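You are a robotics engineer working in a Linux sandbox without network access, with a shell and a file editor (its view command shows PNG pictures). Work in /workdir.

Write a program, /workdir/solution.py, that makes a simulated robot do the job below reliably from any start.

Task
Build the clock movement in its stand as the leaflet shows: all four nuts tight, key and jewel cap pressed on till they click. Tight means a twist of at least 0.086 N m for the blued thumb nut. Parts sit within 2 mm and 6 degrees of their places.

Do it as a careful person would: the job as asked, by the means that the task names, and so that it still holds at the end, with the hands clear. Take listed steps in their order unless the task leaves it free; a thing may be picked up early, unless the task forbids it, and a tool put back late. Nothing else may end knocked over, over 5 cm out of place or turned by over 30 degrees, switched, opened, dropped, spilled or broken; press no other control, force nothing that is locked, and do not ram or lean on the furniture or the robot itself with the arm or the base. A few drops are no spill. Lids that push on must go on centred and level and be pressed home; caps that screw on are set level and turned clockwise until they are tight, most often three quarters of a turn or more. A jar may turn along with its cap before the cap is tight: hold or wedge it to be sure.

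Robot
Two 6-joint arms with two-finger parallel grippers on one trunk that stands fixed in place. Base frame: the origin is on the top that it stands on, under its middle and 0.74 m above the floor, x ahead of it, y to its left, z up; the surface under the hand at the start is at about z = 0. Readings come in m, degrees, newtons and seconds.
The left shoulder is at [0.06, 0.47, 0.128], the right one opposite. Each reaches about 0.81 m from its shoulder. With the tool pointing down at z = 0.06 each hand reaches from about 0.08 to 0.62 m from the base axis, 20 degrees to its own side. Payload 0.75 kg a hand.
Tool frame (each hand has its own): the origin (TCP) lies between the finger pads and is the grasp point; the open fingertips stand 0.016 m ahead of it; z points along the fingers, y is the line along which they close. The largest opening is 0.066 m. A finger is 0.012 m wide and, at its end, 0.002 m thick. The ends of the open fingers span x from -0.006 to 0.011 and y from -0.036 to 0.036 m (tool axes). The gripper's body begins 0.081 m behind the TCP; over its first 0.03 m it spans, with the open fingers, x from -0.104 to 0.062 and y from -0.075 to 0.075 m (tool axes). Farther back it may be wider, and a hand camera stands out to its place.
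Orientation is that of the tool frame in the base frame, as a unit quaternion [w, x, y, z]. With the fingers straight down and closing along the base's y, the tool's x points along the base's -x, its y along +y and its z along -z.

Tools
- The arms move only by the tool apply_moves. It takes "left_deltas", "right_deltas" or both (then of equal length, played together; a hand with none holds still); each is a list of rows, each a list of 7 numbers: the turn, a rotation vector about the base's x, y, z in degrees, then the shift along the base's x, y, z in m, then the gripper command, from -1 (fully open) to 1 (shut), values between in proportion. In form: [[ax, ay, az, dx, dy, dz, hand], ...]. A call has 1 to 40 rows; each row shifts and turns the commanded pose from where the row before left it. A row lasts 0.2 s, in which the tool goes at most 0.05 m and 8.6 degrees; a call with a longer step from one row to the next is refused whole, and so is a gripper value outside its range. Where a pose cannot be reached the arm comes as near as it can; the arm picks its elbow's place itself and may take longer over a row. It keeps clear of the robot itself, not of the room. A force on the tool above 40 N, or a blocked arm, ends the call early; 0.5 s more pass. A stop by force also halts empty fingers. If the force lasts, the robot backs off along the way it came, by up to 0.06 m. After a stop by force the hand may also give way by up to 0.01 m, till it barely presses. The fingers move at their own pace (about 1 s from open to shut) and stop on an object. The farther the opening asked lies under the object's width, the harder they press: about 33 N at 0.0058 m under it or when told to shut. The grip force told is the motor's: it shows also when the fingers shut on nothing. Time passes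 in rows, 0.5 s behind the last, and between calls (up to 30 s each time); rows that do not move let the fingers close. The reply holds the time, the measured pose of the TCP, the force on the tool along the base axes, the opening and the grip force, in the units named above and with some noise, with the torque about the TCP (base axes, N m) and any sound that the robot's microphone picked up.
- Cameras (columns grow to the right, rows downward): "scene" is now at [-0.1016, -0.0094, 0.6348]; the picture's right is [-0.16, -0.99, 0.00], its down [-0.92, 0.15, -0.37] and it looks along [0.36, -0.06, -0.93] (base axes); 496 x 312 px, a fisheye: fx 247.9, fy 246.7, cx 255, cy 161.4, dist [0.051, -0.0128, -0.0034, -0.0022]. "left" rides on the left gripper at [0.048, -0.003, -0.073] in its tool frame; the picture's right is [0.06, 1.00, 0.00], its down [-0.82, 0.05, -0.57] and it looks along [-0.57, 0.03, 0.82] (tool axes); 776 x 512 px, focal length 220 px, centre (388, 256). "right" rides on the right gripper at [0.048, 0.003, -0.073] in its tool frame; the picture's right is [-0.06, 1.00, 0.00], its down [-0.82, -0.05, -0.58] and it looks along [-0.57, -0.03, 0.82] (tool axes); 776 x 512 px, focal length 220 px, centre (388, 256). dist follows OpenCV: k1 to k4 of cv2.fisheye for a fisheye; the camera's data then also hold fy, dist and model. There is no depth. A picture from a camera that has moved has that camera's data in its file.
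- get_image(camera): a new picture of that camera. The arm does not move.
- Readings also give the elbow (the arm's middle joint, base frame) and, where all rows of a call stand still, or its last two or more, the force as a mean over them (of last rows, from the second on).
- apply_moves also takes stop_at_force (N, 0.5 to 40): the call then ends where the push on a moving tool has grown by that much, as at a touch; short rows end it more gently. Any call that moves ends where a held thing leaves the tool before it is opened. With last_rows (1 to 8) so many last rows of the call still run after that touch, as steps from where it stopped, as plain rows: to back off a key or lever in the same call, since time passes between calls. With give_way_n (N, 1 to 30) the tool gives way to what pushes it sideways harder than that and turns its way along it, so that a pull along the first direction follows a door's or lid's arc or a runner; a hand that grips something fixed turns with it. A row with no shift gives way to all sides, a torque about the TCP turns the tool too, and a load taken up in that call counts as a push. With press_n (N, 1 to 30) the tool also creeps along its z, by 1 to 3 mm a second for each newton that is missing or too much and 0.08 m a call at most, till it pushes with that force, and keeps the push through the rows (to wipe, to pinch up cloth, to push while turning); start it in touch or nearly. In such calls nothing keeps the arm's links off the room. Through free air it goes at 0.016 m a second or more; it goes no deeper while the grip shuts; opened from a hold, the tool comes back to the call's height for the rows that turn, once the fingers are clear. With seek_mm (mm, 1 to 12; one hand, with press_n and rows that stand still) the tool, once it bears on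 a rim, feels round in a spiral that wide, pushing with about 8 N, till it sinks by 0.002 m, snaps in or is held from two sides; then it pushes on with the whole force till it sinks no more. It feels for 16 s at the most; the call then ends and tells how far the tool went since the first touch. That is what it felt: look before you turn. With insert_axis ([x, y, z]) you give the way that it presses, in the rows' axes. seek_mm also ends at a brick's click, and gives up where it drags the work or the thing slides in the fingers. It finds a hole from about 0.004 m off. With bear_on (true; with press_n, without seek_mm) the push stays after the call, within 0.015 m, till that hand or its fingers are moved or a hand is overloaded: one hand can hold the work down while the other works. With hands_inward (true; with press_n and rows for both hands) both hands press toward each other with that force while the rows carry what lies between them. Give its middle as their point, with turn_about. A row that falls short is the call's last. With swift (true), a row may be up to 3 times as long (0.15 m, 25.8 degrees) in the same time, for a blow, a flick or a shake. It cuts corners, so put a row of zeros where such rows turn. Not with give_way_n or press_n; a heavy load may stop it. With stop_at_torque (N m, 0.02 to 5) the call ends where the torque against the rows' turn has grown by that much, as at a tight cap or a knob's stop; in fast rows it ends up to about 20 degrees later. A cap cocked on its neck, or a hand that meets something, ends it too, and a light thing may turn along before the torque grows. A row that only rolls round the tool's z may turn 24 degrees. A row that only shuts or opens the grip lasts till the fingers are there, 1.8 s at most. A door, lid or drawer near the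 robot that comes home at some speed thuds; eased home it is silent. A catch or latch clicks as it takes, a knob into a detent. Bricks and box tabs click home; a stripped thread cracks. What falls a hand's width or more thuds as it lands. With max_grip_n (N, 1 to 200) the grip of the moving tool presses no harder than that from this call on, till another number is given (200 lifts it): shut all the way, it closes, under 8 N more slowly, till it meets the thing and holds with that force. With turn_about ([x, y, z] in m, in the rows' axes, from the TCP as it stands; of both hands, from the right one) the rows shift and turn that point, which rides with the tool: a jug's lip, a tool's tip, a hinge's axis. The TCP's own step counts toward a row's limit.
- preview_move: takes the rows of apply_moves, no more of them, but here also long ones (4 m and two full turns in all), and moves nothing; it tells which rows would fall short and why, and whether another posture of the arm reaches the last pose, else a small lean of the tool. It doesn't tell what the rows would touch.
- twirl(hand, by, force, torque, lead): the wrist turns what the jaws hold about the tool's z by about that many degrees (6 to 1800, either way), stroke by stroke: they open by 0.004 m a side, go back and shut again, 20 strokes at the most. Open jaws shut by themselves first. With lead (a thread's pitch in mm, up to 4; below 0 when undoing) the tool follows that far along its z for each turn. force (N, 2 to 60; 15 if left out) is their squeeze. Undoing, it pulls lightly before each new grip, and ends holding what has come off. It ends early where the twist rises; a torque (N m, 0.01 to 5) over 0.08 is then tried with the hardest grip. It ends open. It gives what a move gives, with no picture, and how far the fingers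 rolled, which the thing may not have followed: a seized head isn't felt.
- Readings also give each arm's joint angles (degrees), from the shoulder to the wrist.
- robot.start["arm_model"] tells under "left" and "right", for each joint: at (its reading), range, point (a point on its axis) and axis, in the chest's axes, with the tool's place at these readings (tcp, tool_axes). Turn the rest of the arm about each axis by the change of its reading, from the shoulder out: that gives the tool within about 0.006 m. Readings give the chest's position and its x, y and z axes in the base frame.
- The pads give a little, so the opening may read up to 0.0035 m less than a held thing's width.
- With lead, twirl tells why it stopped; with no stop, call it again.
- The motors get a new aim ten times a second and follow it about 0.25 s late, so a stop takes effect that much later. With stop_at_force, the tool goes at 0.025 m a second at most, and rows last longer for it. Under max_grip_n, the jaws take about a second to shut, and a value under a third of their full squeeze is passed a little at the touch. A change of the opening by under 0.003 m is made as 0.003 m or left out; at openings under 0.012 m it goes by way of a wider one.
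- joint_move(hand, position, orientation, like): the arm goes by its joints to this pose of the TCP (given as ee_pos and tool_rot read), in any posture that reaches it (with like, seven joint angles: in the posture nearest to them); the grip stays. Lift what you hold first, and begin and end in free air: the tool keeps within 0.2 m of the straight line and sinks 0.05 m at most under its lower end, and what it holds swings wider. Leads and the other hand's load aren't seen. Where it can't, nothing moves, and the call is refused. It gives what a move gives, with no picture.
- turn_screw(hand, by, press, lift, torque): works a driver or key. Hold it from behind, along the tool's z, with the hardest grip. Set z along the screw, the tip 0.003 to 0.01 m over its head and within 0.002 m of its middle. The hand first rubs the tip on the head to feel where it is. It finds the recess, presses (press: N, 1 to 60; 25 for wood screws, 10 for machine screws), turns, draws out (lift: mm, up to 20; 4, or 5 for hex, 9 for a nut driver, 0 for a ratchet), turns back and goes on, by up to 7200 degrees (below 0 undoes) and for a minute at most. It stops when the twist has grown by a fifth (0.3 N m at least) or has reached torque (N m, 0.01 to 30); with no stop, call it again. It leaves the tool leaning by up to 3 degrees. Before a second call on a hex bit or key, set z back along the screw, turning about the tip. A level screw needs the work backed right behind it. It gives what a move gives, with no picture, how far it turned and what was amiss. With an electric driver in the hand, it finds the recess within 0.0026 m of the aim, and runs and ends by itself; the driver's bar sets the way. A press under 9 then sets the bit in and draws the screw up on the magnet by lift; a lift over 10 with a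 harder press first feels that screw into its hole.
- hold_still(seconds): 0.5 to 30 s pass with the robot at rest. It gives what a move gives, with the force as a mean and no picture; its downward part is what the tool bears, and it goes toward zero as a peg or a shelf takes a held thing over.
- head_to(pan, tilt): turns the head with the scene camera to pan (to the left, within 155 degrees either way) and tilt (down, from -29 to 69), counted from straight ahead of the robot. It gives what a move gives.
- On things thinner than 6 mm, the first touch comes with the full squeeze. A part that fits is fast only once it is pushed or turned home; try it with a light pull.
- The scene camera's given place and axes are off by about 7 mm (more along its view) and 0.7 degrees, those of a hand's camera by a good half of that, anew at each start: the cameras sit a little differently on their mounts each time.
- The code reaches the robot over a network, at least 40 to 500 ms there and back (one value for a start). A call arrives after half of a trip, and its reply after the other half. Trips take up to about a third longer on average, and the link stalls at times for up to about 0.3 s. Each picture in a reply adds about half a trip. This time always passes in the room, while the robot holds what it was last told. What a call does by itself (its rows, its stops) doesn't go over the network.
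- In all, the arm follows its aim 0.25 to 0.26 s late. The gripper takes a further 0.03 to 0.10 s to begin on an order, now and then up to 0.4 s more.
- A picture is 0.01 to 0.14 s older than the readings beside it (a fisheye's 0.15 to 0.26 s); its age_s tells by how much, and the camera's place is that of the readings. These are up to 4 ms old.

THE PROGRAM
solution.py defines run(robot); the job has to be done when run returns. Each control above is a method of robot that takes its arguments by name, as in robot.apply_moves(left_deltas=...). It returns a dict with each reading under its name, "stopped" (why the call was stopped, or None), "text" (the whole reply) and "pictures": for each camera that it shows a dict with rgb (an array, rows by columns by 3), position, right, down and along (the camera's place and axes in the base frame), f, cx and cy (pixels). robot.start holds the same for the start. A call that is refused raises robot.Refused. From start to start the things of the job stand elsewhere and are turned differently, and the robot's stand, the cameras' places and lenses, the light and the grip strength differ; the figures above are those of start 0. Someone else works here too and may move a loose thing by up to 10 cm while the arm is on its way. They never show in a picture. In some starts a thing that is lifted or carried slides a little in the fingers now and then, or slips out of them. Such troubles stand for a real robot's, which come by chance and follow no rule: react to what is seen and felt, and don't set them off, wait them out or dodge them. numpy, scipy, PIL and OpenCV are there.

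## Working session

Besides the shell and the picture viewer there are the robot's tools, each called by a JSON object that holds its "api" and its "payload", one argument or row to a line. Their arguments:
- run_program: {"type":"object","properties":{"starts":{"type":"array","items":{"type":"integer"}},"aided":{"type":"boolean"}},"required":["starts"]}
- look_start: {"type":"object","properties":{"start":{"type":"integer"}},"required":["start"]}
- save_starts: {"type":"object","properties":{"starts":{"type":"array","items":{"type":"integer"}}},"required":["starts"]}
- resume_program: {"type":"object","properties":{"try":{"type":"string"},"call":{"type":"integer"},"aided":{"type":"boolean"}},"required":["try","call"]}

Start 0 reads:
time_s: 0.0
left_ee_pos: [0.3397, 0.0937, 0.2283]
left_tool_rot: [-0.004, 0.003, 1.0, 0.007]
left_force: [0.5, 0.0, 1.0]
left_torque: [0.0, -0.01, -0.01]
left_width: 0.066
left_grip_force: 0.1
left_joint angles: [53.4, 24.0, 0.0, 56.4, 0.0, 100.6, 53.0]
left_elbow: [0.165, 0.3281, 0.378]
right_ee_pos: [0.3245, -0.1376, 0.2612]
right_tool_rot: [-0.005, -0.003, 1.0, -0.006]
right_force: [-0.1, 0.3, 0.7]
right_torque: [0.0, -0.01, 0.01]
right_width: 0.066
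right_grip_force: 0.0
right_joint angles: [51.5, 14.7, 0.0, 64.2, 0.1, 102.0, 51.1]
right_elbow: [0.1428, -0.365, 0.403]
chest position: [0.0001, -0.0001, 0.128]
chest axes: [[1.0, -0.0002, 0.0], [0.0002, 1.0, 0.0], [0.0, 0.0, 1.0]]
head pan, tilt: [-9.2, 68.5]
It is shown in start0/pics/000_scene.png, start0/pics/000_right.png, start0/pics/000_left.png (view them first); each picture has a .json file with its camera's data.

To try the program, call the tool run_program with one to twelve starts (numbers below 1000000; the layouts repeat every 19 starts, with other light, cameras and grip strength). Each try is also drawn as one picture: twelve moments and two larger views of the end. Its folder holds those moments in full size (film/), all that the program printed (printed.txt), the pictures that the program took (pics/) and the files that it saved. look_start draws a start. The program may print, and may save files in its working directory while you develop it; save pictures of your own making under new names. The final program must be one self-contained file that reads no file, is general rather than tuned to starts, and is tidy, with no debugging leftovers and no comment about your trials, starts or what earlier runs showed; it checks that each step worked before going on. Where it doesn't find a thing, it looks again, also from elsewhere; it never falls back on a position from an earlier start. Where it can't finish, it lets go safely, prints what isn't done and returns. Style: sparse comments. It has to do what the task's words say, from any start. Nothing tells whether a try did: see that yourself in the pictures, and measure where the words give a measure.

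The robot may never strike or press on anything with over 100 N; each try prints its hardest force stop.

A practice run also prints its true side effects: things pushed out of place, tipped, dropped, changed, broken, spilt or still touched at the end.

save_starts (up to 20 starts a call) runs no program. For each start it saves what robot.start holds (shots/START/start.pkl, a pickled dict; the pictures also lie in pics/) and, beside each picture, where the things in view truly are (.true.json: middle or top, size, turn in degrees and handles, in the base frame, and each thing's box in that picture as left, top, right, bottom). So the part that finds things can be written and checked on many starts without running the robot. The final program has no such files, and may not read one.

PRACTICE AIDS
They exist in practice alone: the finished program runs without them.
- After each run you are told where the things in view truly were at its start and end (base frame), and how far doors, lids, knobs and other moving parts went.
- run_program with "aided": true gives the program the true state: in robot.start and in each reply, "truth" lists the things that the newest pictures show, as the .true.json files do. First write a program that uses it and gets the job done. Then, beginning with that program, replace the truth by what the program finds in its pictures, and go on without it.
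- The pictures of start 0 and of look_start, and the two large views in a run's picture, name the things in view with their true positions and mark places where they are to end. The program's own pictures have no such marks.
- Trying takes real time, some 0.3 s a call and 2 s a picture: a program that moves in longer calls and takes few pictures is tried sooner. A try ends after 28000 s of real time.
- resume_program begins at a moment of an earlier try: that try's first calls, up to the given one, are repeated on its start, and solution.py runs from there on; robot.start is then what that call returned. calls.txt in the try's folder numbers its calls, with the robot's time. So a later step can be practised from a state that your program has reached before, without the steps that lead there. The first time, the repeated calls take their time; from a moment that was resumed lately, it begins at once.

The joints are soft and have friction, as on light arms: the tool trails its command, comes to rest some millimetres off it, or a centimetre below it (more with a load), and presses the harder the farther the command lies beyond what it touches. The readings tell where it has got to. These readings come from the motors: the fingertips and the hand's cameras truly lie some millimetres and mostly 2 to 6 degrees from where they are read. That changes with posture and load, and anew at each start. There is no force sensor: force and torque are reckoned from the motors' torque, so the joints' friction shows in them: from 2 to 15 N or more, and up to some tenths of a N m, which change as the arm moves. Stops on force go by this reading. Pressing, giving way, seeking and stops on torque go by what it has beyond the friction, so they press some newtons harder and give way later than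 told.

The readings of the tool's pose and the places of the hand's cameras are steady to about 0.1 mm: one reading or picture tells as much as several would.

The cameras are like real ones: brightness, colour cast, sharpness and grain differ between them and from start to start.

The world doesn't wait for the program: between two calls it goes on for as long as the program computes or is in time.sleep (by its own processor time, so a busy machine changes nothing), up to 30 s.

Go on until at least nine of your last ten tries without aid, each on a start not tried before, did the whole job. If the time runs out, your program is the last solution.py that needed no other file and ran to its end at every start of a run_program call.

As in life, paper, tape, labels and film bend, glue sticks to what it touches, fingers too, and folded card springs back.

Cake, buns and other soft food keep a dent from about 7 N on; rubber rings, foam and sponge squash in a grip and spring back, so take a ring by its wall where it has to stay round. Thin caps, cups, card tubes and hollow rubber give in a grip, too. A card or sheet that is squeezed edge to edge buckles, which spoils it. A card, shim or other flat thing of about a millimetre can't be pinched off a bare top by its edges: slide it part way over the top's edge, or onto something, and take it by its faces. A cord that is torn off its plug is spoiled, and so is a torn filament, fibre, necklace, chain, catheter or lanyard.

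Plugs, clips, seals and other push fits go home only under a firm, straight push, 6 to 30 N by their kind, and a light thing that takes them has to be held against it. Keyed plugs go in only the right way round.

```bash
cd /workdir; ls -laR . | head -50; cat start0/pics/*.json; nproc; free -g; python3 -V
```

```text
.:
total 16
drwxr-xr-x  4 agent agent 4096 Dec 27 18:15 .
drwxr-xr-x 22 root  root  4096 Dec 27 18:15 ..
drwxr-xr-x  2 agent agent 4096 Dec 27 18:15 pics
drwxr-xr-x  3 agent agent 4096 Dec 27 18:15 start0

./pics:
total 8
drwxr-xr-x 2 agent agent 4096 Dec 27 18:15 .
drwxr-xr-x 4 agent agent 4096 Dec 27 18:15 ..

./start0:
total 12
drwxr-xr-x 3 agent agent 4096 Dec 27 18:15 .
drwxr-xr-x 4 agent agent 4096 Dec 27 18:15 ..
drwxr-xr-x 2 agent agent 4096 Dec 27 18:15 pics

./start0/pics:
total 1500
drwxr-xr-x 2 agent agent   4096 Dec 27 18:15 .
drwxr-xr-x 3 agent agent   4096 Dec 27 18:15 ..
-rw-r--r-- 1 agent agent    197 Jan  1  1970 000_left.json
-rw-r--r-- 1 agent agent 670456 Jan  1  1970 000_left.png
-rw-r--r-- 1 agent agent    201 Jan  1  1970 000_right.json
-rw-r--r-- 1 agent agent 560728 Jan  1  1970 000_right.png
-rw-r--r-- 1 agent agent    278 Jan  1  1970 000_scene.json
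-rw-r--r-- 1 agent agent 279652 Jan  1  1970 000_scene.png
{"position": [0.2923, 0.0897, 0.3022], "right": [-0.0548, 0.9984, 0.0126], "down": [0.822, 0.0379, 0.5681], "along": [0.5668, 0.0415, -0.8229], "f": 220.5, "cx": 388.0, "cy": 256.0, "age_s": 0.039}{"position": [0.2779, -0.1329, 0.3349], "right": [0.0542, 0.9984, -0.0137], "down": [0.8225, -0.0369, 0.5676], "along": [0.5663, -0.0421, -0.8232], "f": 220.5, "cx": 388.0, "cy": 256.0, "age_s": 0.028}{"position": [-0.1016, -0.0094, 0.6348], "right": [-0.1604, -0.9871, 0.0], "down": [-0.9184, 0.1493, -0.3663], "along": [0.3616, -0.0588, -0.9305], "f": 247.9, "cx": 255.0, "cy": 161.4, "fy": 246.7, "dist": [0.051, -0.0128, -0.0034, -0.0022], "model": "fisheye", "age_s": 0.214}2
               total        used        free      shared  buff/cache   available
Mem:               3           0           3           0           0           3
Swap:              0           0           0
Python 3.13.15
```

View /workdir/start0/pics/000_scene.png

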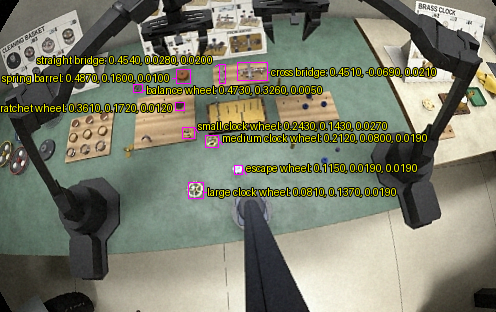

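View /workdir/start0/pics/000_right.png

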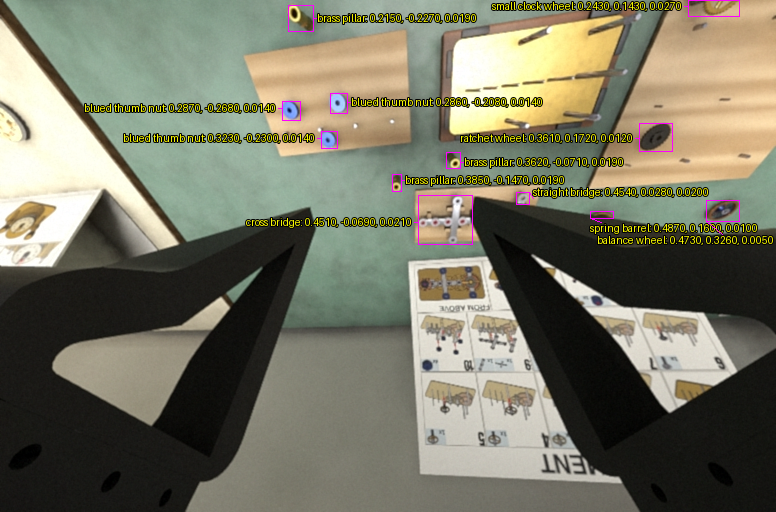

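View /workdir/start0/pics/000_left.png

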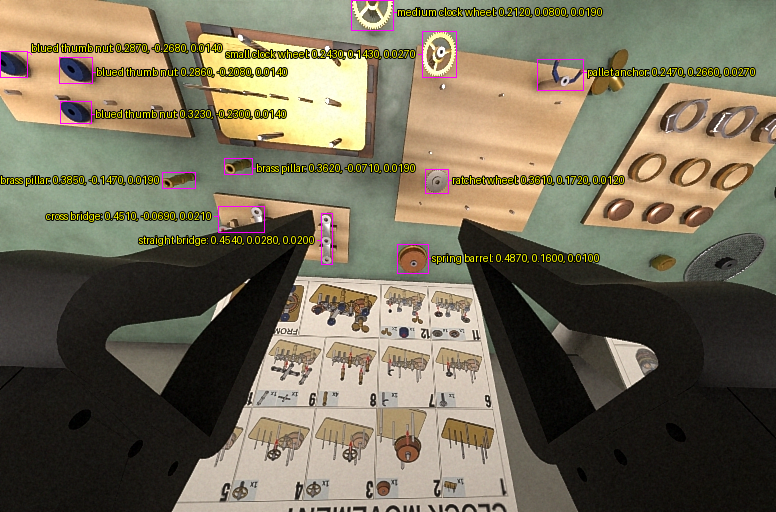

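{"api": "save_starts", "payload": {
  "starts": [0,1,2,3,4,5,6,7,8,9,10,11,12,13,14,15,16,17,18]
}}

```text
shots/0: start.pkl, pics/000_scene.true.json, pics/000_right.true.json, pics/000_left.true.json
shots/1: start.pkl, pics/000_scene.true.json, pics/000_right.true.json, pics/000_left.true.json
shots/2: start.pkl, pics/000_scene.true.json, pics/000_right.true.json, pics/000_left.true.json
shots/3: start.pkl, pics/000_scene.true.json, pics/000_right.true.json, pics/000_left.true.json
shots/4: start.pkl, pics/000_scene.true.json, pics/000_right.true.json, pics/000_left.true.json
shots/5: start.pkl, pics/000_scene.true.json, pics/000_right.true.json, pics/000_left.true.json
shots/6: start.pkl, pics/000_scene.true.json, pics/000_right.true.json, pics/000_left.true.json
shots/7: start.pkl, pics/000_scene.true.json, pics/000_right.true.json, pics/000_left.true.json
shots/8: start.pkl, pics/000_scene.true.json, pics/000_right.true.json, pics/000_left.true.json
shots/9: start.pkl, pics/000_scene.true.json, pics/000_right.true.json, pics/000_left.true.json
shots/10: start.pkl, pics/000_scene.true.json, pics/000_right.true.json, pics/000_left.true.json
shots/11: start.pkl, pics/000_scene.true.json, pics/000_right.true.json, pics/000_left.true.json
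shots/12: start.pkl, pics/000_scene.true.json, pics/000_right.true.json, pics/000_left.true.json
shots/13: start.pkl, pics/000_scene.true.json, pics/000_right.true.json, pics/000_left.true.json
shots/14: start.pkl, pics/000_scene.true.json, pics/000_right.true.json, pics/000_left.true.json
shots/15: start.pkl, pics/000_scene.true.json, pics/000_right.true.json, pics/000_left.true.json
shots/16: start.pkl, pics/000_scene.true.json, pics/000_right.true.json, pics/000_left.true.json
shots/17: start.pkl, pics/000_scene.true.json, pics/000_right.true.json, pics/000_left.true.json
shots/18: start.pkl, pics/000_scene.true.json, pics/000_right.true.json, pics/000_left.true.json
```

```bash
cd /workdir; ls -la shots/0 shots/0/pics; cat shots/0/pics/000_scene.true.json; echo; cat shots/0/pics/000_left.true.json; echo; python3 -c "
import pickle
d=pickle.load(open('shots/0/start.pkl','rb'))
for k,v in d.items():
    if k=='pictures':
        for c,p in v.items(): print(c,{a:(b.shape if a=='rgb' else b) for a,b in p.items()})
    else: print(k,':',v)
"; pip list 2>/dev/null
```

```text
shots/0:
total 2800
drwxr-xr-x  3 agent agent    4096 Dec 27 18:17 .
drwxr-xr-x 21 agent agent    4096 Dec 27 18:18 ..
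drwxr-xr-x  2 agent agent    4096 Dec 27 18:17 pics
-rw-r--r--  1 agent agent 2852925 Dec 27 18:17 start.pkl

shots/0/pics:
total 1524
drwxr-xr-x 2 agent agent   4096 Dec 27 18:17 .
drwxr-xr-x 3 agent agent   4096 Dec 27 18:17 ..
-rw-r--r-- 1 agent agent    197 Jan  1  1970 000_left.json
-rw-r--r-- 1 agent agent 683112 Jan  1  1970 000_left.png
-rw-r--r-- 1 agent agent   2688 Jan  1  1970 000_left.true.json
-rw-r--r-- 1 agent agent    201 Jan  1  1970 000_right.json
-rw-r--r-- 1 agent agent 562578 Jan  1  1970 000_right.png
-rw-r--r-- 1 agent agent   2699 Jan  1  1970 000_right.true.json
-rw-r--r-- 1 agent agent    278 Jan  1  1970 000_scene.json
-rw-r--r-- 1 agent agent 276634 Jan  1  1970 000_scene.png
-rw-r--r-- 1 agent agent   2611 Jan  1  1970 000_scene.true.json
{"time_s": 0.0, "things": [{"name": "spring barrel", "centre": [0.487, 0.16, 0.01], "size": [0.048, 0.048, 0.02], "yaw": 86.0, "tilt": 0, "foot_top_z": [0.0, 0.02], "box": [176, 69, 190, 83]}, {"name": "large clock wheel", "centre": [0.081, 0.137, 0.019], "size": [0.041, 0.04, 0.037], "yaw": 92.0, "tilt": 0, "foot_top_z": [0.0, 0.037], "box": [188, 182, 203, 198]}, {"name": "medium clock wheel", "centre": [0.212, 0.08, 0.019], "size": [0.035, 0.034, 0.037], "yaw": -45.0, "tilt": 0, "foot_top_z": [0.0, 0.037], "box": [205, 135, 218, 147]}, {"name": "small clock wheel", "centre": [0.243, 0.143, 0.027], "size": [0.03, 0.029, 0.037], "yaw": -128.0, "tilt": 0, "foot_top_z": [0.008, 0.045], "box": [182, 127, 194, 138]}, {"name": "escape wheel", "centre": [0.115, 0.019, 0.019], "size": [0.023, 0.022, 0.037], "yaw": -104.0, "tilt": 0, "foot_top_z": [0.0, 0.037], "box": [234, 165, 242, 174]}, {"name": "pallet anchor", "centre": [0.247, 0.266, 0.027], "size": [0.017, 0.031, 0.037], "yaw": -11.0, "tilt": 0, "foot_top_z":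 [0.008, 0.045]}, {"name": "brass pillar", "centre": [0.362, -0.071, 0.019], "size": [0.011, 0.011, 0.038], "yaw": 58.0, "tilt": 0, "foot_top_z": [0.0, 0.038]}, {"name": "brass pillar", "centre": [0.385, -0.147, 0.019], "size": [0.011, 0.011, 0.038], "yaw": -130.0, "tilt": 0, "foot_top_z": [0.0, 0.038]}, {"name": "brass pillar", "centre": [0.215, -0.227, 0.019], "size": [0.011, 0.011, 0.038], "yaw": -177.0, "tilt": 0, "foot_top_z": [0.0, 0.038]}, {"name": "straight bridge", "centre": [0.454, 0.028, 0.02], "size": [0.014, 0.08, 0.005], "yaw": -92.0, "tilt": 0, "foot_top_z": [0.018, 0.023], "box": [219, 64, 225, 83]}, {"name": "cross bridge", "centre": [0.451, -0.069, 0.021], "size": [0.099, 0.08, 0.005], "yaw": -92.0, "tilt": 0, "foot_top_z": [0.018, 0.023], "box": [237, 62, 267, 80]}, {"name": "ratchet wheel", "centre": [0.361, 0.172, 0.012], "size": [0.029, 0.029, 0.008], "yaw": 174.0, "tilt": 0, "foot_top_z": [0.008, 0.016], "box": [175, 102, 184, 110]}, {"name": "balance wheel", "centre": [0.473, 0.326, 0.005], "size": [0.032, 0.031, 0.009], "yaw": 71.0, "tilt": 0, "foot_top_z": [0.0, 0.009], "box": [133, 84, 142, 92]}, {"name": "blued thumb nut", "centre": [0.286, -0.208, 0.014], "size": [0.019, 0.019, 0.011], "yaw": 103.0, "tilt": 0, "foot_top_z": [0.008, 0.019]}, {"name": "blued thumb nut", "centre": [0.287, -0.268, 0.014], "size": [0.019, 0.019, 0.011], "yaw": 71.0, "tilt": 0, "foot_top_z": [0.008, 0.019]}, {"name": "blued thumb nut", "centre": [0.323, -0.23, 0.014], "size": [0.019, 0.019, 0.011], "yaw": 120.0, "tilt": 0, "foot_top_z": [0.008, 0.019]}]}
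{"time_s": 0.0, "things": [{"name": "spring barrel", "centre": [0.487, 0.16, 0.01], "size": [0.048, 0.048, 0.02], "yaw": 86.0, "tilt": 0, "foot_top_z": [0.0, 0.02], "box": [397, 244, 428, 273]}, {"name": "large clock wheel", "centre": [0.081, 0.137, 0.019], "size": [0.041, 0.04, 0.037], "yaw": 92.0, "tilt": 0, "foot_top_z": [0.0, 0.037]}, {"name": "medium clock wheel", "centre": [0.212, 0.08, 0.019], "size": [0.035, 0.034, 0.037], "yaw": -45.0, "tilt": 0, "foot_top_z": [0.0, 0.037], "box": [351, 0, 393, 30]}, {"name": "small clock wheel", "centre": [0.243, 0.143, 0.027], "size": [0.03, 0.029, 0.037], "yaw": -128.0, "tilt": 0, "foot_top_z": [0.008, 0.045], "box": [422, 31, 456, 77]}, {"name": "escape wheel", "centre": [0.115, 0.019, 0.019], "size": [0.023, 0.022, 0.037], "yaw": -104.0, "tilt": 0, "foot_top_z": [0.0, 0.037]}, {"name": "pallet anchor", "centre": [0.247, 0.266, 0.027], "size": [0.017, 0.031, 0.037], "yaw": -11.0, "tilt": 0, "foot_top_z": [0.008, 0.045], "box": [537, 59, 583, 90]}, {"name": "brass pillar", "centre": [0.362, -0.071, 0.019], "size": [0.011, 0.011, 0.038], "yaw": 58.0, "tilt": 0, "foot_top_z": [0.0, 0.038], "box": [224, 158, 252, 174]}, {"name": "brass pillar", "centre": [0.385, -0.147, 0.019], "size": [0.011, 0.011, 0.038], "yaw": -130.0, "tilt": 0, "foot_top_z": [0.0, 0.038], "box": [162, 172, 195, 188]}, {"name": "brass pillar", "centre": [0.215, -0.227, 0.019], "size": [0.011, 0.011, 0.038], "yaw": -177.0, "tilt": 0, "foot_top_z": [0.0, 0.038]}, {"name": "straight bridge", "centre": [0.454, 0.028, 0.02], "size": [0.014, 0.08, 0.005], "yaw": -92.0, "tilt": 0, "foot_top_z": [0.018, 0.023], "box": [321, 213, 332, 264]}, {"name": "cross bridge", "centre": [0.451, -0.069, 0.021], "size": [0.099, 0.08, 0.005], "yaw": -92.0, "tilt": 0, "foot_top_z":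 [0.018, 0.023], "box": [218, 206, 264, 232]}, {"name": "ratchet wheel", "centre": [0.361, 0.172, 0.012], "size": [0.029, 0.029, 0.008], "yaw": 174.0, "tilt": 0, "foot_top_z": [0.008, 0.016], "box": [425, 169, 448, 193]}, {"name": "balance wheel", "centre": [0.473, 0.326, 0.005], "size": [0.032, 0.031, 0.009], "yaw": 71.0, "tilt": 0, "foot_top_z": [0.0, 0.009]}, {"name": "blued thumb nut", "centre": [0.286, -0.208, 0.014], "size": [0.019, 0.019, 0.011], "yaw": 103.0, "tilt": 0, "foot_top_z": [0.008, 0.019], "box": [59, 57, 92, 83]}, {"name": "blued thumb nut", "centre": [0.287, -0.268, 0.014], "size": [0.019, 0.019, 0.011], "yaw": 71.0, "tilt": 0, "foot_top_z": [0.008, 0.019], "box": [0, 51, 27, 77]}, {"name": "blued thumb nut", "centre": [0.323, -0.23, 0.014], "size": [0.019, 0.019, 0.011], "yaw": 120.0, "tilt": 0, "foot_top_z": [0.008, 0.019], "box": [60, 101, 91, 123]}]}
stopped : None
text : time_s: 0.0
left_ee_pos: [0.3397, 0.0937, 0.2283]
left_tool_rot: [-0.004, 0.003, 1.0, 0.007]
left_force: [0.5, 0.0, 1.0]
left_torque: [0.0, -0.01, -0.01]
left_width: 0.066
left_grip_force: 0.1
left_joint angles: [53.4, 24.0, 0.0, 56.4, 0.0, 100.6, 53.0]
left_elbow: [0.165, 0.3281, 0.378]
right_ee_pos: [0.3245, -0.1376, 0.2612]
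right_tool_rot: [-0.005, -0.003, 1.0, -0.006]
right_force: [-0.1, 0.3, 0.7]
right_torque: [0.0, -0.01, 0.01]
right_width: 0.066
right_grip_force: 0.0
right_joint angles: [51.5, 14.7, 0.0, 64.2, 0.1, 102.0, 51.1]
right_elbow: [0.1428, -0.365, 0.403]
chest position: [0.0001, -0.0001, 0.128]
chest axes: [[1.0, -0.0002, 0.0], [0.0002, 1.0, 0.0], [0.0, 0.0, 1.0]]
head pan, tilt: [-9.2, 68.5]
time_s : 0.0
left_ee_pos : [0.3397, 0.0937, 0.2283]
left_tool_rot : [-0.004, 0.003, 1.0, 0.007]
left_force : [0.5, 0.0, 1.0]
left_torque : [0.0, -0.01, -0.01]
left_width : 0.066
left_grip_force : 0.1
left_joint angles : [53.4, 24.0, 0.0, 56.4, 0.0, 100.6, 53.0]
left_elbow : [0.165, 0.3281, 0.378]
right_ee_pos : [0.3245, -0.1376, 0.2612]
right_tool_rot : [-0.005, -0.003, 1.0, -0.006]
right_force : [-0.1, 0.3, 0.7]
right_torque : [0.0, -0.01, 0.01]
right_width : 0.066
right_grip_force : 0.0
right_joint angles : [51.5, 14.7, 0.0, 64.2, 0.1, 102.0, 51.1]
right_elbow : [0.1428, -0.365, 0.403]
chest position : [0.0001, -0.0001, 0.128]
chest axes : [[1.0, -0.0002, 0.0], [0.0002, 1.0, 0.0], [0.0, 0.0, 1.0]]
head pan, tilt : [-9.2, 68.5]
scene {'position': array([-0.1016, -0.0094,  0.6348]), 'right': array([-0.1604, -0.9871,  0.    ]), 'down': array([-0.9184,  0.1493, -0.3663]), 'along': array([ 0.3616, -0.0588, -0.9305]), 'f': 247.9, 'cx': 255.0, 'cy': 161.4, 'fy': 246.7, 'dist': array([ 0.051 , -0.0128, -0.0034, -0.0022]), 'model': 'fisheye', 'age_s': 0.214, 'rgb': (312, 496, 3)}
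right {'position': array([ 0.2779, -0.1329,  0.3349]), 'right': array([ 0.0542,  0.9984, -0.0137]), 'down': array([ 0.8225, -0.0369,  0.5676]), 'along': array([ 0.5663, -0.0421, -0.8232]), 'f': 220.5, 'cx': 388.0, 'cy': 256.0, 'age_s': 0.028, 'rgb': (512, 776, 3)}
left {'position': array([0.2923, 0.0897, 0.3022]), 'right': array([-0.0548,  0.9984,  0.0126]), 'down': array([0.822 , 0.0379, 0.5681]), 'along': array([ 0.5668,  0.0415, -0.8229]), 'f': 220.5, 'cx': 388.0, 'cy': 256.0, 'age_s': 0.039, 'rgb': (512, 776, 3)}
arm_model : {'left': {'at': [53.37, 23.99, 0.0, 56.37, 0.0, 100.6, 53.05], 'range': [[-175.0, 175.0], [-104.0, 70.0], [0.0, 0.0], [2.0, 178.0], [-175.0, 175.0], [-105.0, 126.0], [-175.0, 175.0]], 'point': [[0.06, 0.47, -0.048], [0.06, 0.47, 0.0], [0.06, 0.47, 0.0], [0.1652, 0.3285, 0.2499], [0.2829, 0.1702, 0.2834], [0.3417, 0.0911, 0.3002], [0.3407, 0.0925, 0.1954]], 'axis': [[0.0, 0.0, -1.0], [0.8025, 0.5967, 0.0], [0.0, 0.0, 0.0], [0.8025, 0.5967, 0.0], [-0.5883, 0.7911, -0.1675], [0.8025, 0.5967, -0.0001], [0.0101, -0.0135, 0.9999]], 'slides': [False, False, False, False, False, False, False], 'tcp': [0.3398, 0.0938, 0.1004], 'tool_axes': [[-0.9999, 0.0048, 0.0093], [0.0049, 0.9999, 0.0134], [-0.0093, 0.0135, -0.9999]]}, 'right': {'at': [51.47, 14.7, 0.0, 64.22, 0.07, 102.01, 51.13], 'range': [[-175.0, 175.0], [-104.0, 70.0], [0.0, 0.0], [2.0, 178.0], [-175.0, 175.0], [-105.0, 126.0], [-175.0, 175.0]], 'point': [[0.06, -0.47, -0.048], [0.06, -0.47, 0.0], [0.06, -0.47, 0.0], [0.1433, -0.3654, 0.2751], [0.2656, -0.2118, 0.3136], [0.3267, -0.1351, 0.3328], [0.3255, -0.1363, 0.228]], 'axis': [[0.0, 0.0, 1.0], [-0.7823, 0.6229, 0.0], [0.0, 0.0, 0.0], [-0.7823, 0.6229, 0.0], [0.6113, 0.7677, 0.1923], [-0.7824, 0.6227, 0.0012], [-0.011, -0.0119, -0.9999]], 'slides':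 [False, False, False, False, False, False, False], 'tcp': [0.3246, -0.1374, 0.1331], 'tool_axes': [[-0.9999, -0.0054, 0.0103], [-0.0056, 0.9999, -0.0118], [-0.0102, -0.0119, -0.9999]]}}
```

```bash
cd /workdir; python3 -c "
import json,glob
for s in range(19):
    print('---',s)
    seen={}
    for c in ['scene','left','right']:
        for t in json.load(open(f'shots/{s}/pics/000_{c}.true.json'))['things']:
            seen[(t['name'],tuple(t['centre']))]=t
    for k,t in seen.items():
        print(' ',t['name'],t['centre'],t['size'],t['yaw'],t['tilt'],t['foot_top_z'], {a:b for a,b in t.items() if a not in ('name','centre','size','yaw','tilt','foot_top_z','box')})
" | head -150; python3 -c "
import cv2,scipy,numpy,PIL;print(cv2.__version__,scipy.__version__,numpy.__version__,PIL.__version__)"; python3 -c "import torch" ; python3 -c "import sklearn"; python3 -c "import matplotlib"; python3 -c "import mujoco"; which gcc g++ cc; lscpu | head -40
```

```text
--- 0
  spring barrel [0.487, 0.16, 0.01] [0.048, 0.048, 0.02] 86.0 0 [0.0, 0.02] {}
  large clock wheel [0.081, 0.137, 0.019] [0.041, 0.04, 0.037] 92.0 0 [0.0, 0.037] {}
  medium clock wheel [0.212, 0.08, 0.019] [0.035, 0.034, 0.037] -45.0 0 [0.0, 0.037] {}
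  small clock wheel [0.243, 0.143, 0.027] [0.03, 0.029, 0.037] -128.0 0 [0.008, 0.045] {}
  escape wheel [0.115, 0.019, 0.019] [0.023, 0.022, 0.037] -104.0 0 [0.0, 0.037] {}
  pallet anchor [0.247, 0.266, 0.027] [0.017, 0.031, 0.037] -11.0 0 [0.008, 0.045] {}
  brass pillar [0.362, -0.071, 0.019] [0.011, 0.011, 0.038] 58.0 0 [0.0, 0.038] {}
  brass pillar [0.385, -0.147, 0.019] [0.011, 0.011, 0.038] -130.0 0 [0.0, 0.038] {}
  brass pillar [0.215, -0.227, 0.019] [0.011, 0.011, 0.038] -177.0 0 [0.0, 0.038] {}
  straight bridge [0.454, 0.028, 0.02] [0.014, 0.08, 0.005] -92.0 0 [0.018, 0.023] {}
  cross bridge [0.451, -0.069, 0.021] [0.099, 0.08, 0.005] -92.0 0 [0.018, 0.023] {}
  ratchet wheel [0.361, 0.172, 0.012] [0.029, 0.029, 0.008] 174.0 0 [0.008, 0.016] {}
  balance wheel [0.473, 0.326, 0.005] [0.032, 0.031, 0.009] 71.0 0 [0.0, 0.009] {}
  blued thumb nut [0.286, -0.208, 0.014] [0.019, 0.019, 0.011] 103.0 0 [0.008, 0.019] {}
  blued thumb nut [0.287, -0.268, 0.014] [0.019, 0.019, 0.011] 71.0 0 [0.008, 0.019] {}
  blued thumb nut [0.323, -0.23, 0.014] [0.019, 0.019, 0.011] 120.0 0 [0.008, 0.019] {}
--- 1
  spring barrel [0.143, 0.023, 0.01] [0.048, 0.048, 0.02] 80.0 0 [0.0, 0.02] {}
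  large clock wheel [0.182, 0.303, 0.019] [0.041, 0.04, 0.037] -154.0 0 [0.0, 0.037] {}
  medium clock wheel [0.467, 0.187, 0.019] [0.035, 0.034, 0.037] 81.0 0 [0.0, 0.037] {}
  small clock wheel [0.124, 0.166, 0.019] [0.03, 0.029, 0.037] -41.0 0 [0.0, 0.037] {}
  escape wheel [0.375, -0.016, 0.019] [0.023, 0.022, 0.037] 2.0 0 [0.0, 0.037] {}
  pallet anchor [0.258, 0.151, 0.027] [0.017, 0.031, 0.037] -67.0 0 [0.008, 0.045] {}
  brass pillar [0.335, -0.251, 0.027] [0.011, 0.011, 0.038] 65.0 0 [0.008, 0.046] {}
  brass pillar [0.232, -0.23, 0.019] [0.011, 0.011, 0.038] -151.0 0 [0.0, 0.038] {}
  brass pillar [0.467, -0.221, 0.019] [0.011, 0.011, 0.038] -11.0 0 [0.0, 0.038] {}
  straight bridge [0.464, 0.035, 0.02] [0.014, 0.08, 0.005] -88.0 0 [0.018, 0.023] {}
  cross bridge [0.468, -0.062, 0.021] [0.099, 0.08, 0.005] -88.0 0 [0.018, 0.023] {}
  ratchet wheel [0.459, 0.252, 0.004] [0.029, 0.029, 0.008] -62.0 0 [0.0, 0.008] {}
  balance wheel [0.448, 0.369, 0.005] [0.032, 0.031, 0.009] 115.0 0 [0.0, 0.009] {}
  blued thumb nut [0.366, 0.03, 0.006] [0.019, 0.019, 0.011] -45.0 0 [0.0, 0.011] {}
  blued thumb nut [0.353, -0.17, 0.014] [0.019, 0.019, 0.011] -145.0 0 [0.008, 0.019] {}
  blued thumb nut [0.074, -0.257, 0.006] [0.019, 0.019, 0.011] -56.0 0 [0.0, 0.011] {}
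--- 2
  spring barrel [0.174, 0.022, 0.01] [0.048, 0.048, 0.02] 125.0 0 [0.0, 0.02] {}
  large clock wheel [0.443, 0.325, 0.019] [0.041, 0.04, 0.037] -13.0 0 [0.0, 0.037] {}
  medium clock wheel [0.133, 0.112, 0.019] [0.035, 0.034, 0.037] 26.0 0 [0.0, 0.037] {}
  small clock wheel [0.111, 0.326, 0.019] [0.03, 0.029, 0.037] 47.0 0 [0.0, 0.037] {}
  escape wheel [0.29, 0.201, 0.027] [0.023, 0.022, 0.037] 177.0 0 [0.008, 0.045] {}
  pallet anchor [0.215, 0.263, 0.027] [0.017, 0.031, 0.037] -10.0 0 [0.008, 0.045] {}
  brass pillar [0.259, -0.141, 0.027] [0.011, 0.011, 0.038] 41.0 0 [0.008, 0.046] {}
  brass pillar [0.49, -0.265, 0.019] [0.011, 0.011, 0.038] -10.0 0 [0.0, 0.038] {}
  brass pillar [0.411, -0.282, 0.019] [0.011, 0.011, 0.038] 38.0 0 [0.0, 0.038] {}
  brass pillar [0.205, -0.233, 0.019] [0.011, 0.011, 0.038] 106.0 0 [0.0, 0.038] {}
  straight bridge [0.438, 0.036, 0.02] [0.014, 0.08, 0.005] -97.0 0 [0.018, 0.023] {}
  cross bridge [0.426, -0.06, 0.021] [0.099, 0.08, 0.005] -97.0 0 [0.018, 0.023] {}
  ratchet wheel [0.474, 0.223, 0.004] [0.029, 0.029, 0.008] -98.0 0 [0.0, 0.008] {}
  balance wheel [0.414, 0.11, 0.006] [0.032, 0.031, 0.009] 30.0 15 [-0.004, 0.016] {}
  blued thumb nut [0.376, -0.164, 0.006] [0.019, 0.019, 0.011] 123.0 0 [0.0, 0.011] {}
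  blued thumb nut [0.129, -0.226, 0.006] [0.019, 0.019, 0.011] -113.0 0 [0.0, 0.011] {}
--- 3
  spring barrel [0.136, 0.191, 0.01] [0.048, 0.048, 0.02] -84.0 0 [0.0, 0.02] {}
  large clock wheel [0.055, 0.248, 0.019] [0.041, 0.04, 0.037] -84.0 0 [0.0, 0.037] {}
  medium clock wheel [0.174, 0.061, 0.019] [0.035, 0.034, 0.037] 3.0 0 [0.0, 0.037] {}
  small clock wheel [0.275, 0.121, 0.019] [0.03, 0.029, 0.037] 65.0 0 [0.0, 0.037] {}
  escape wheel [0.373, 0.366, 0.019] [0.023, 0.022, 0.037] -39.0 0 [0.0, 0.037] {}
  pallet anchor [0.454, 0.327, 0.019] [0.017, 0.031, 0.037] -43.0 0 [0.0, 0.037] {}
  brass pillar [0.447, -0.16, 0.019] [0.011, 0.011, 0.038] -51.0 0 [0.0, 0.038] {}
  brass pillar [0.341, -0.328, 0.027] [0.011, 0.011, 0.038] 50.0 0 [0.008, 0.046] {}
  brass pillar [0.359, -0.084, 0.019] [0.011, 0.011, 0.038] 150.0 0 [0.0, 0.038] {}
  brass pillar [0.126, -0.107, 0.019] [0.011, 0.011, 0.038] 34.0 0 [0.0, 0.038] {}
  straight bridge [0.43, 0.04, 0.02] [0.014, 0.08, 0.005] -90.0 0 [0.018, 0.023] {}
  cross bridge [0.43, -0.057, 0.021] [0.099, 0.08, 0.005] -90.0 0 [0.018, 0.023] {}
  ratchet wheel [0.395, 0.189, 0.012] [0.029, 0.029, 0.008] 37.0 0 [0.008, 0.016] {}
  balance wheel [0.258, 0.278, 0.014] [0.032, 0.031, 0.009] 120.0 0 [0.009, 0.018] {}
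  blued thumb nut [0.202, -0.177, 0.006] [0.019, 0.019, 0.011] 159.0 0 [0.0, 0.011] {}
  blued thumb nut [0.378, -0.164, 0.009] [0.019, 0.019, 0.011] -76.0 90 [-0.004, 0.023] {}
--- 4
  spring barrel [0.221, 0.199, 0.015] [0.048, 0.048, 0.02] 135.0 15 [-0.003, 0.033] {}
  large clock wheel [0.472, 0.069, 0.019] [0.041, 0.04, 0.037] -140.0 0 [0.0, 0.037] {}
  medium clock wheel [0.481, 0.258, 0.019] [0.035, 0.034, 0.037] -55.0 0 [0.0, 0.037] {}
  small clock wheel [0.156, 0.034, 0.019] [0.03, 0.029, 0.037] -101.0 0 [0.0, 0.037] {}
  escape wheel [0.342, 0.149, 0.027] [0.023, 0.022, 0.037] 26.0 0 [0.008, 0.045] {}
  brass pillar [0.43, -0.296, 0.019] [0.011, 0.011, 0.038] 35.0 0 [0.0, 0.038] {}
  brass pillar [0.062, -0.337, 0.019] [0.011, 0.011, 0.038] 10.0 0 [0.0, 0.038] {}
  brass pillar [0.472, -0.37, 0.019] [0.011, 0.011, 0.038] 29.0 0 [0.0, 0.038] {}
  straight bridge [0.439, -0.084, 0.02] [0.014, 0.08, 0.005] -82.0 0 [0.018, 0.023] {}
  cross bridge [0.453, -0.179, 0.021] [0.099, 0.08, 0.005] -82.0 0 [0.018, 0.023] {}
  ratchet wheel [0.136, -0.027, 0.004] [0.029, 0.029, 0.008] -8.0 0 [0.0, 0.008] {}
  balance wheel [0.391, 0.089, 0.013] [0.032, 0.031, 0.009] 91.0 0 [0.008, 0.017] {}
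  blued thumb nut [0.189, -0.079, 0.006] [0.019, 0.019, 0.011] -2.0 0 [0.0, 0.011] {}
  blued thumb nut [0.074, -0.255, 0.006] [0.019, 0.019, 0.011] -178.0 0 [0.0, 0.011] {}
  blued thumb nut [0.361, -0.186, 0.006] [0.019, 0.019, 0.011] 173.0 0 [0.0, 0.011] {}
  winding key [0.469, 0.161, 0.005] [0.044, 0.01, 0.031] -104.0 91 [0.0, 0.01] {}
--- 5
  spring barrel [0.234, 0.115, 0.017] [0.048, 0.048, 0.02] -15.0 20 [-0.003, 0.036] {}
  large clock wheel [0.557, 0.204, 0.019] [0.041, 0.04, 0.037] -58.0 0 [0.0, 0.037] {}
  medium clock wheel [0.377, 0.177, 0.027] [0.035, 0.034, 0.037] 176.0 0 [0.008, 0.045] {}
  small clock wheel [0.158, -0.113, 0.019] [0.03, 0.029, 0.037] -33.0 0 [0.0, 0.037] {}
  escape wheel [0.187, 0.226, 0.019] [0.023, 0.022, 0.037] 158.0 0 [0.0, 0.037] {}
  pallet anchor [0.471, 0.264, 0.019] [0.017, 0.031, 0.037] 131.0 0 [0.0, 0.037] {}
  brass pillar [0.486, -0.31, 0.019] [0.011, 0.011, 0.038] -14.0 0 [0.0, 0.038] {}
  brass pillar [0.388, -0.277, 0.019] [0.011, 0.011, 0.038] -150.0 0 [0.0, 0.038] {}
  brass pillar [0.453, -0.198, 0.027] [0.011, 0.011, 0.038] 61.0 0 [0.008, 0.046] {}
  straight bridge [0.438, 0.011, 0.02] [0.014, 0.08, 0.005] -91.0 0 [0.018, 0.023] {}
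  cross bridge [0.436, -0.086, 0.021] [0.099, 0.08, 0.005] -91.0 0 [0.018, 0.023] {}
  ratchet wheel [0.327, 0.291, 0.004] [0.029, 0.029, 0.008] 65.0 0 [0.0, 0.008] {}
  balance wheel [0.272, 0.314, 0.005] [0.032, 0.031, 0.009] -70.0 0 [0.0, 0.009] {}
  blued thumb nut [0.241, -0.28, 0.014] [0.019, 0.019, 0.011] -155.0 0 [0.008, 0.019] {}
  blued thumb nut [0.413, -0.238, 0.006] [0.019, 0.019, 0.011] 38.0 0 [0.0, 0.011] {}
  blued thumb nut [0.373, -0.179, 0.006] [0.019, 0.019, 0.011] -10.0 0 [0.0, 0.011] {}
--- 6
  spring barrel [0.13, 0.078, 0.01] [0.048, 0.048, 0.02] 97.0 0 [0.0, 0.02] {}
  large clock wheel [0.189, 0.347, 0.019] [0.041, 0.04, 0.037] -147.0 0 [0.0, 0.037] {}
  medium clock wheel [0.385, 0.195, 0.027] [0.035, 0.034, 0.037] 103.0 0 [0.008, 0.045] {}
  small clock wheel [0.192, 0.188, 0.019] [0.03, 0.029, 0.037] -75.0 0 [0.0, 0.037] {}
  escape wheel [0.437, 0.308, 0.019] [0.023, 0.022, 0.037] -173.0 0 [0.0, 0.037] {}
  pallet anchor [0.451, 0.102, 0.019] [0.017, 0.031, 0.037] 8.0 0 [0.0, 0.037] {}
  brass pillar [0.191, -0.201, 0.027] [0.011, 0.011, 0.038] 103.0 0 [0.008, 0.046] {}
  brass pillar [0.516, -0.23, 0.019] [0.011, 0.011, 0.038] -1.0 0 [0.0, 0.038] {}
  brass pillar [0.317, -0.135, 0.019] [0.011, 0.011, 0.038] -55.0 0 [0.0, 0.038] {}
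  brass pillar [0.404, -0.3, 0.019] [0.011, 0.011, 0.038] 13.0 0 [0.0, 0.038] {}
  straight bridge [0.447, 0.036, 0.02] [0.014, 0.08, 0.005] -95.0 0 [0.018, 0.023] {}
  cross bridge [0.438, -0.061, 0.021] [0.099, 0.08, 0.005] -95.0 0 [0.018, 0.023] {}
  ratchet wheel [0.358, 0.011, 0.004] [0.029, 0.029, 0.008] -97.0 0 [0.0, 0.008] {}
  balance wheel [0.477, 0.18, 0.005] [0.032, 0.031, 0.009] 83.0 0 [0.0, 0.009] {}
  blued thumb nut [0.477, -0.168, 0.006] [0.019, 0.019, 0.011] -55.0 0 [0.0, 0.011] {}
  blued thumb nut [0.23, -0.293, 0.014] [0.019, 0.019, 0.011] -10.0 0 [0.008, 0.019] {}
--- 7
  spring barrel [0.256, 0.256, 0.01] [0.048, 0.048, 0.02] 57.0 0 [0.0, 0.02] {}
  large clock wheel [0.401, 0.186, 0.027] [0.041, 0.04, 0.037] -6.0 0 [0.008, 0.045] {}
  medium clock wheel [0.186, -0.161, 0.019] [0.035, 0.034, 0.037] -106.0 0 [0.0, 0.037] {}
  small clock wheel [0.456, 0.025, 0.019] [0.03, 0.029, 0.037] -145.0 0 [0.0, 0.037] {}
  escape wheel [0.175, -0.022, 0.019] [0.023, 0.022, 0.037] -163.0 0 [0.0, 0.037] {}
  pallet anchor [0.383, 0.261, 0.019] [0.017, 0.031, 0.037] -36.0 0 [0.0, 0.037] {}
  brass pillar [0.171, 0.028, 0.019] [0.011, 0.011, 0.038] 29.0 0 [0.0, 0.038] {}
  brass pillar [0.374, -0.273, 0.019] [0.011, 0.011, 0.038] 3.0 0 [0.0, 0.038] {}
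  straight bridge [0.423, -0.074, 0.02] [0.014, 0.08, 0.005] -98.0 0 [0.018, 0.023] {}
  cross bridge [0.41, -0.169, 0.021] [0.099, 0.08, 0.005] -98.0 0 [0.018, 0.023] {}
  ratchet wheel [0.327, 0.034, 0.012] [0.029, 0.029, 0.008] -10.0 0 [0.008, 0.016] {}
  balance wheel [0.131, 0.101, 0.005] [0.032, 0.031, 0.009] 3.0 0 [0.0, 0.009] {}
  blued thumb nut [0.41, -0.355, 0.006] [0.019, 0.019, 0.011] 129.0 0 [0.0, 0.011] {}
  blued thumb nut [0.408, -0.315, 0.006] [0.019, 0.019, 0.011] -4.0 0 [0.0, 0.011] {}
  blued thumb nut [0.226, -0.452, 0.006] [0.019, 0.019, 0.011] -19.0 0 [0.0, 0.011] {}
  winding key [0.241, 0.056, 0.013] [0.044, 0.01, 0.031] -151.0 91 [0.008, 0.018] {}
--- 8
  spring barrel [0.497, 0.202, 0.01] [0.048, 0.048, 0.02] -102.0 0 [0.0, 0.02] {}
  large clock wheel [0.15, -0.029, 0.019] [0.041, 0.04, 0.037] 172.0 0 [0.0, 0.037] {}
  medium clock wheel [0.268, 0.061, 0.027] [0.035, 0.034, 0.037] -139.0 0 [0.008, 0.045] {}
  small clock wheel [0.177, 0.059, 0.019] [0.03, 0.029, 0.037] 24.0 0 [0.0, 0.037] {}
  escape wheel [0.45, 0.015, 0.019] [0.023, 0.022, 0.037] -115.0 0 [0.0, 0.037] {}
  pallet anchor [0.156, 0.107, 0.019] [0.017, 0.031, 0.037] 103.0 0 [0.0, 0.037] {}
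  brass pillar [0.507, -0.324, 0.019] [0.011, 0.011, 0.038] -15.0 0 [0.0, 0.038] {}
  brass pillar [0.404, -0.453, 0.019] [0.011, 0.011, 0.038] -155.0 0 [0.0, 0.038] {}
  straight bridge [0.452, -0.075, 0.02] [0.014, 0.08, 0.005] -96.0 0 [0.018, 0.023] {}
  cross bridge [0.441, -0.171, 0.021] [0.099, 0.08, 0.005] -96.0 0 [0.018, 0.023] {}
  ratchet wheel [0.178, 0.261, 0.004] [0.029, 0.029, 0.008] 138.0 0 [0.0, 0.008] {}
  balance wheel [0.155, -0.123, 0.005] [0.032, 0.031, 0.009] 38.0 0 [0.0, 0.009] {}
  blued thumb nut [0.389, -0.298, 0.006] [0.019, 0.019, 0.011] -31.0 0 [0.0, 0.011] {}
4.12.0 1.16.1 2.3.5 12.3.0Traceback (most recent call last):
  File "<string>", line 10, in <module>
    print(' ',t['name'],t['centre'],t['size'],t['yaw'],t['tilt'],t['foot_top_z'], {a:b for a,b in t.items() if a not in ('name','centre','size','yaw','tilt','foot_top_z','box')})
    ~~~~~^^^^^^^^^^^^^^^^^^^^^^^^^^^^^^^^^^^^^^^^^^^^^^^^^^^^^^^^^^^^^^^^^^^^^^^^^^^^^^^^^^^^^^^^^^^^^^^^^^^^^^^^^^^^^^^^^^^^^^^^^^^^^^^^^^^^^^^^^^^^^^^^^^^^^^^^^^^^^^^^^^^^^^^^^
BrokenPipeError: [Errno 32] Broken pipe
Traceback (most recent call last):
  File "<string>", line 1, in <module>
    import torch
ModuleNotFoundError: No module named 'torch'
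Traceback (most recent call last):
  File "<string>", line 1, in <module>
    import sklearn
ModuleNotFoundError: No module named 'sklearn'
Traceback (most recent call last):
  File "<string>", line 1, in <module>
    import matplotlib
ModuleNotFoundError: No module named 'matplotlib'
which: no gcc in (/usr/local/sbin:/usr/local/bin:/usr/sbin:/usr/bin:/sbin:/bin)
which: no g++ in (/usr/local/sbin:/usr/local/bin:/usr/sbin:/usr/bin:/sbin:/bin)
which: no cc in (/usr/local/sbin:/usr/local/bin:/usr/sbin:/usr/bin:/sbin:/bin)
bash: lscpu: command not found
```

```bash
cd /workdir; mkdir -p v; python3 -c "
from PIL import Image
ims=[Image.open(f'shots/{s}/pics/000_scene.png') for s in range(12)]
W=Image.new('RGB',(496*3,312*4))
for i,m in enumerate(ims): W.paste(m,((i%3)*496,(i//3)*312))
W.save('v/a.png')
Image.open('shots/0/pics/000_left.png').rotate(180).resize((1552,1024),Image.LANCZOS).save('v/b.png')
"
```

```text
(no output)
```

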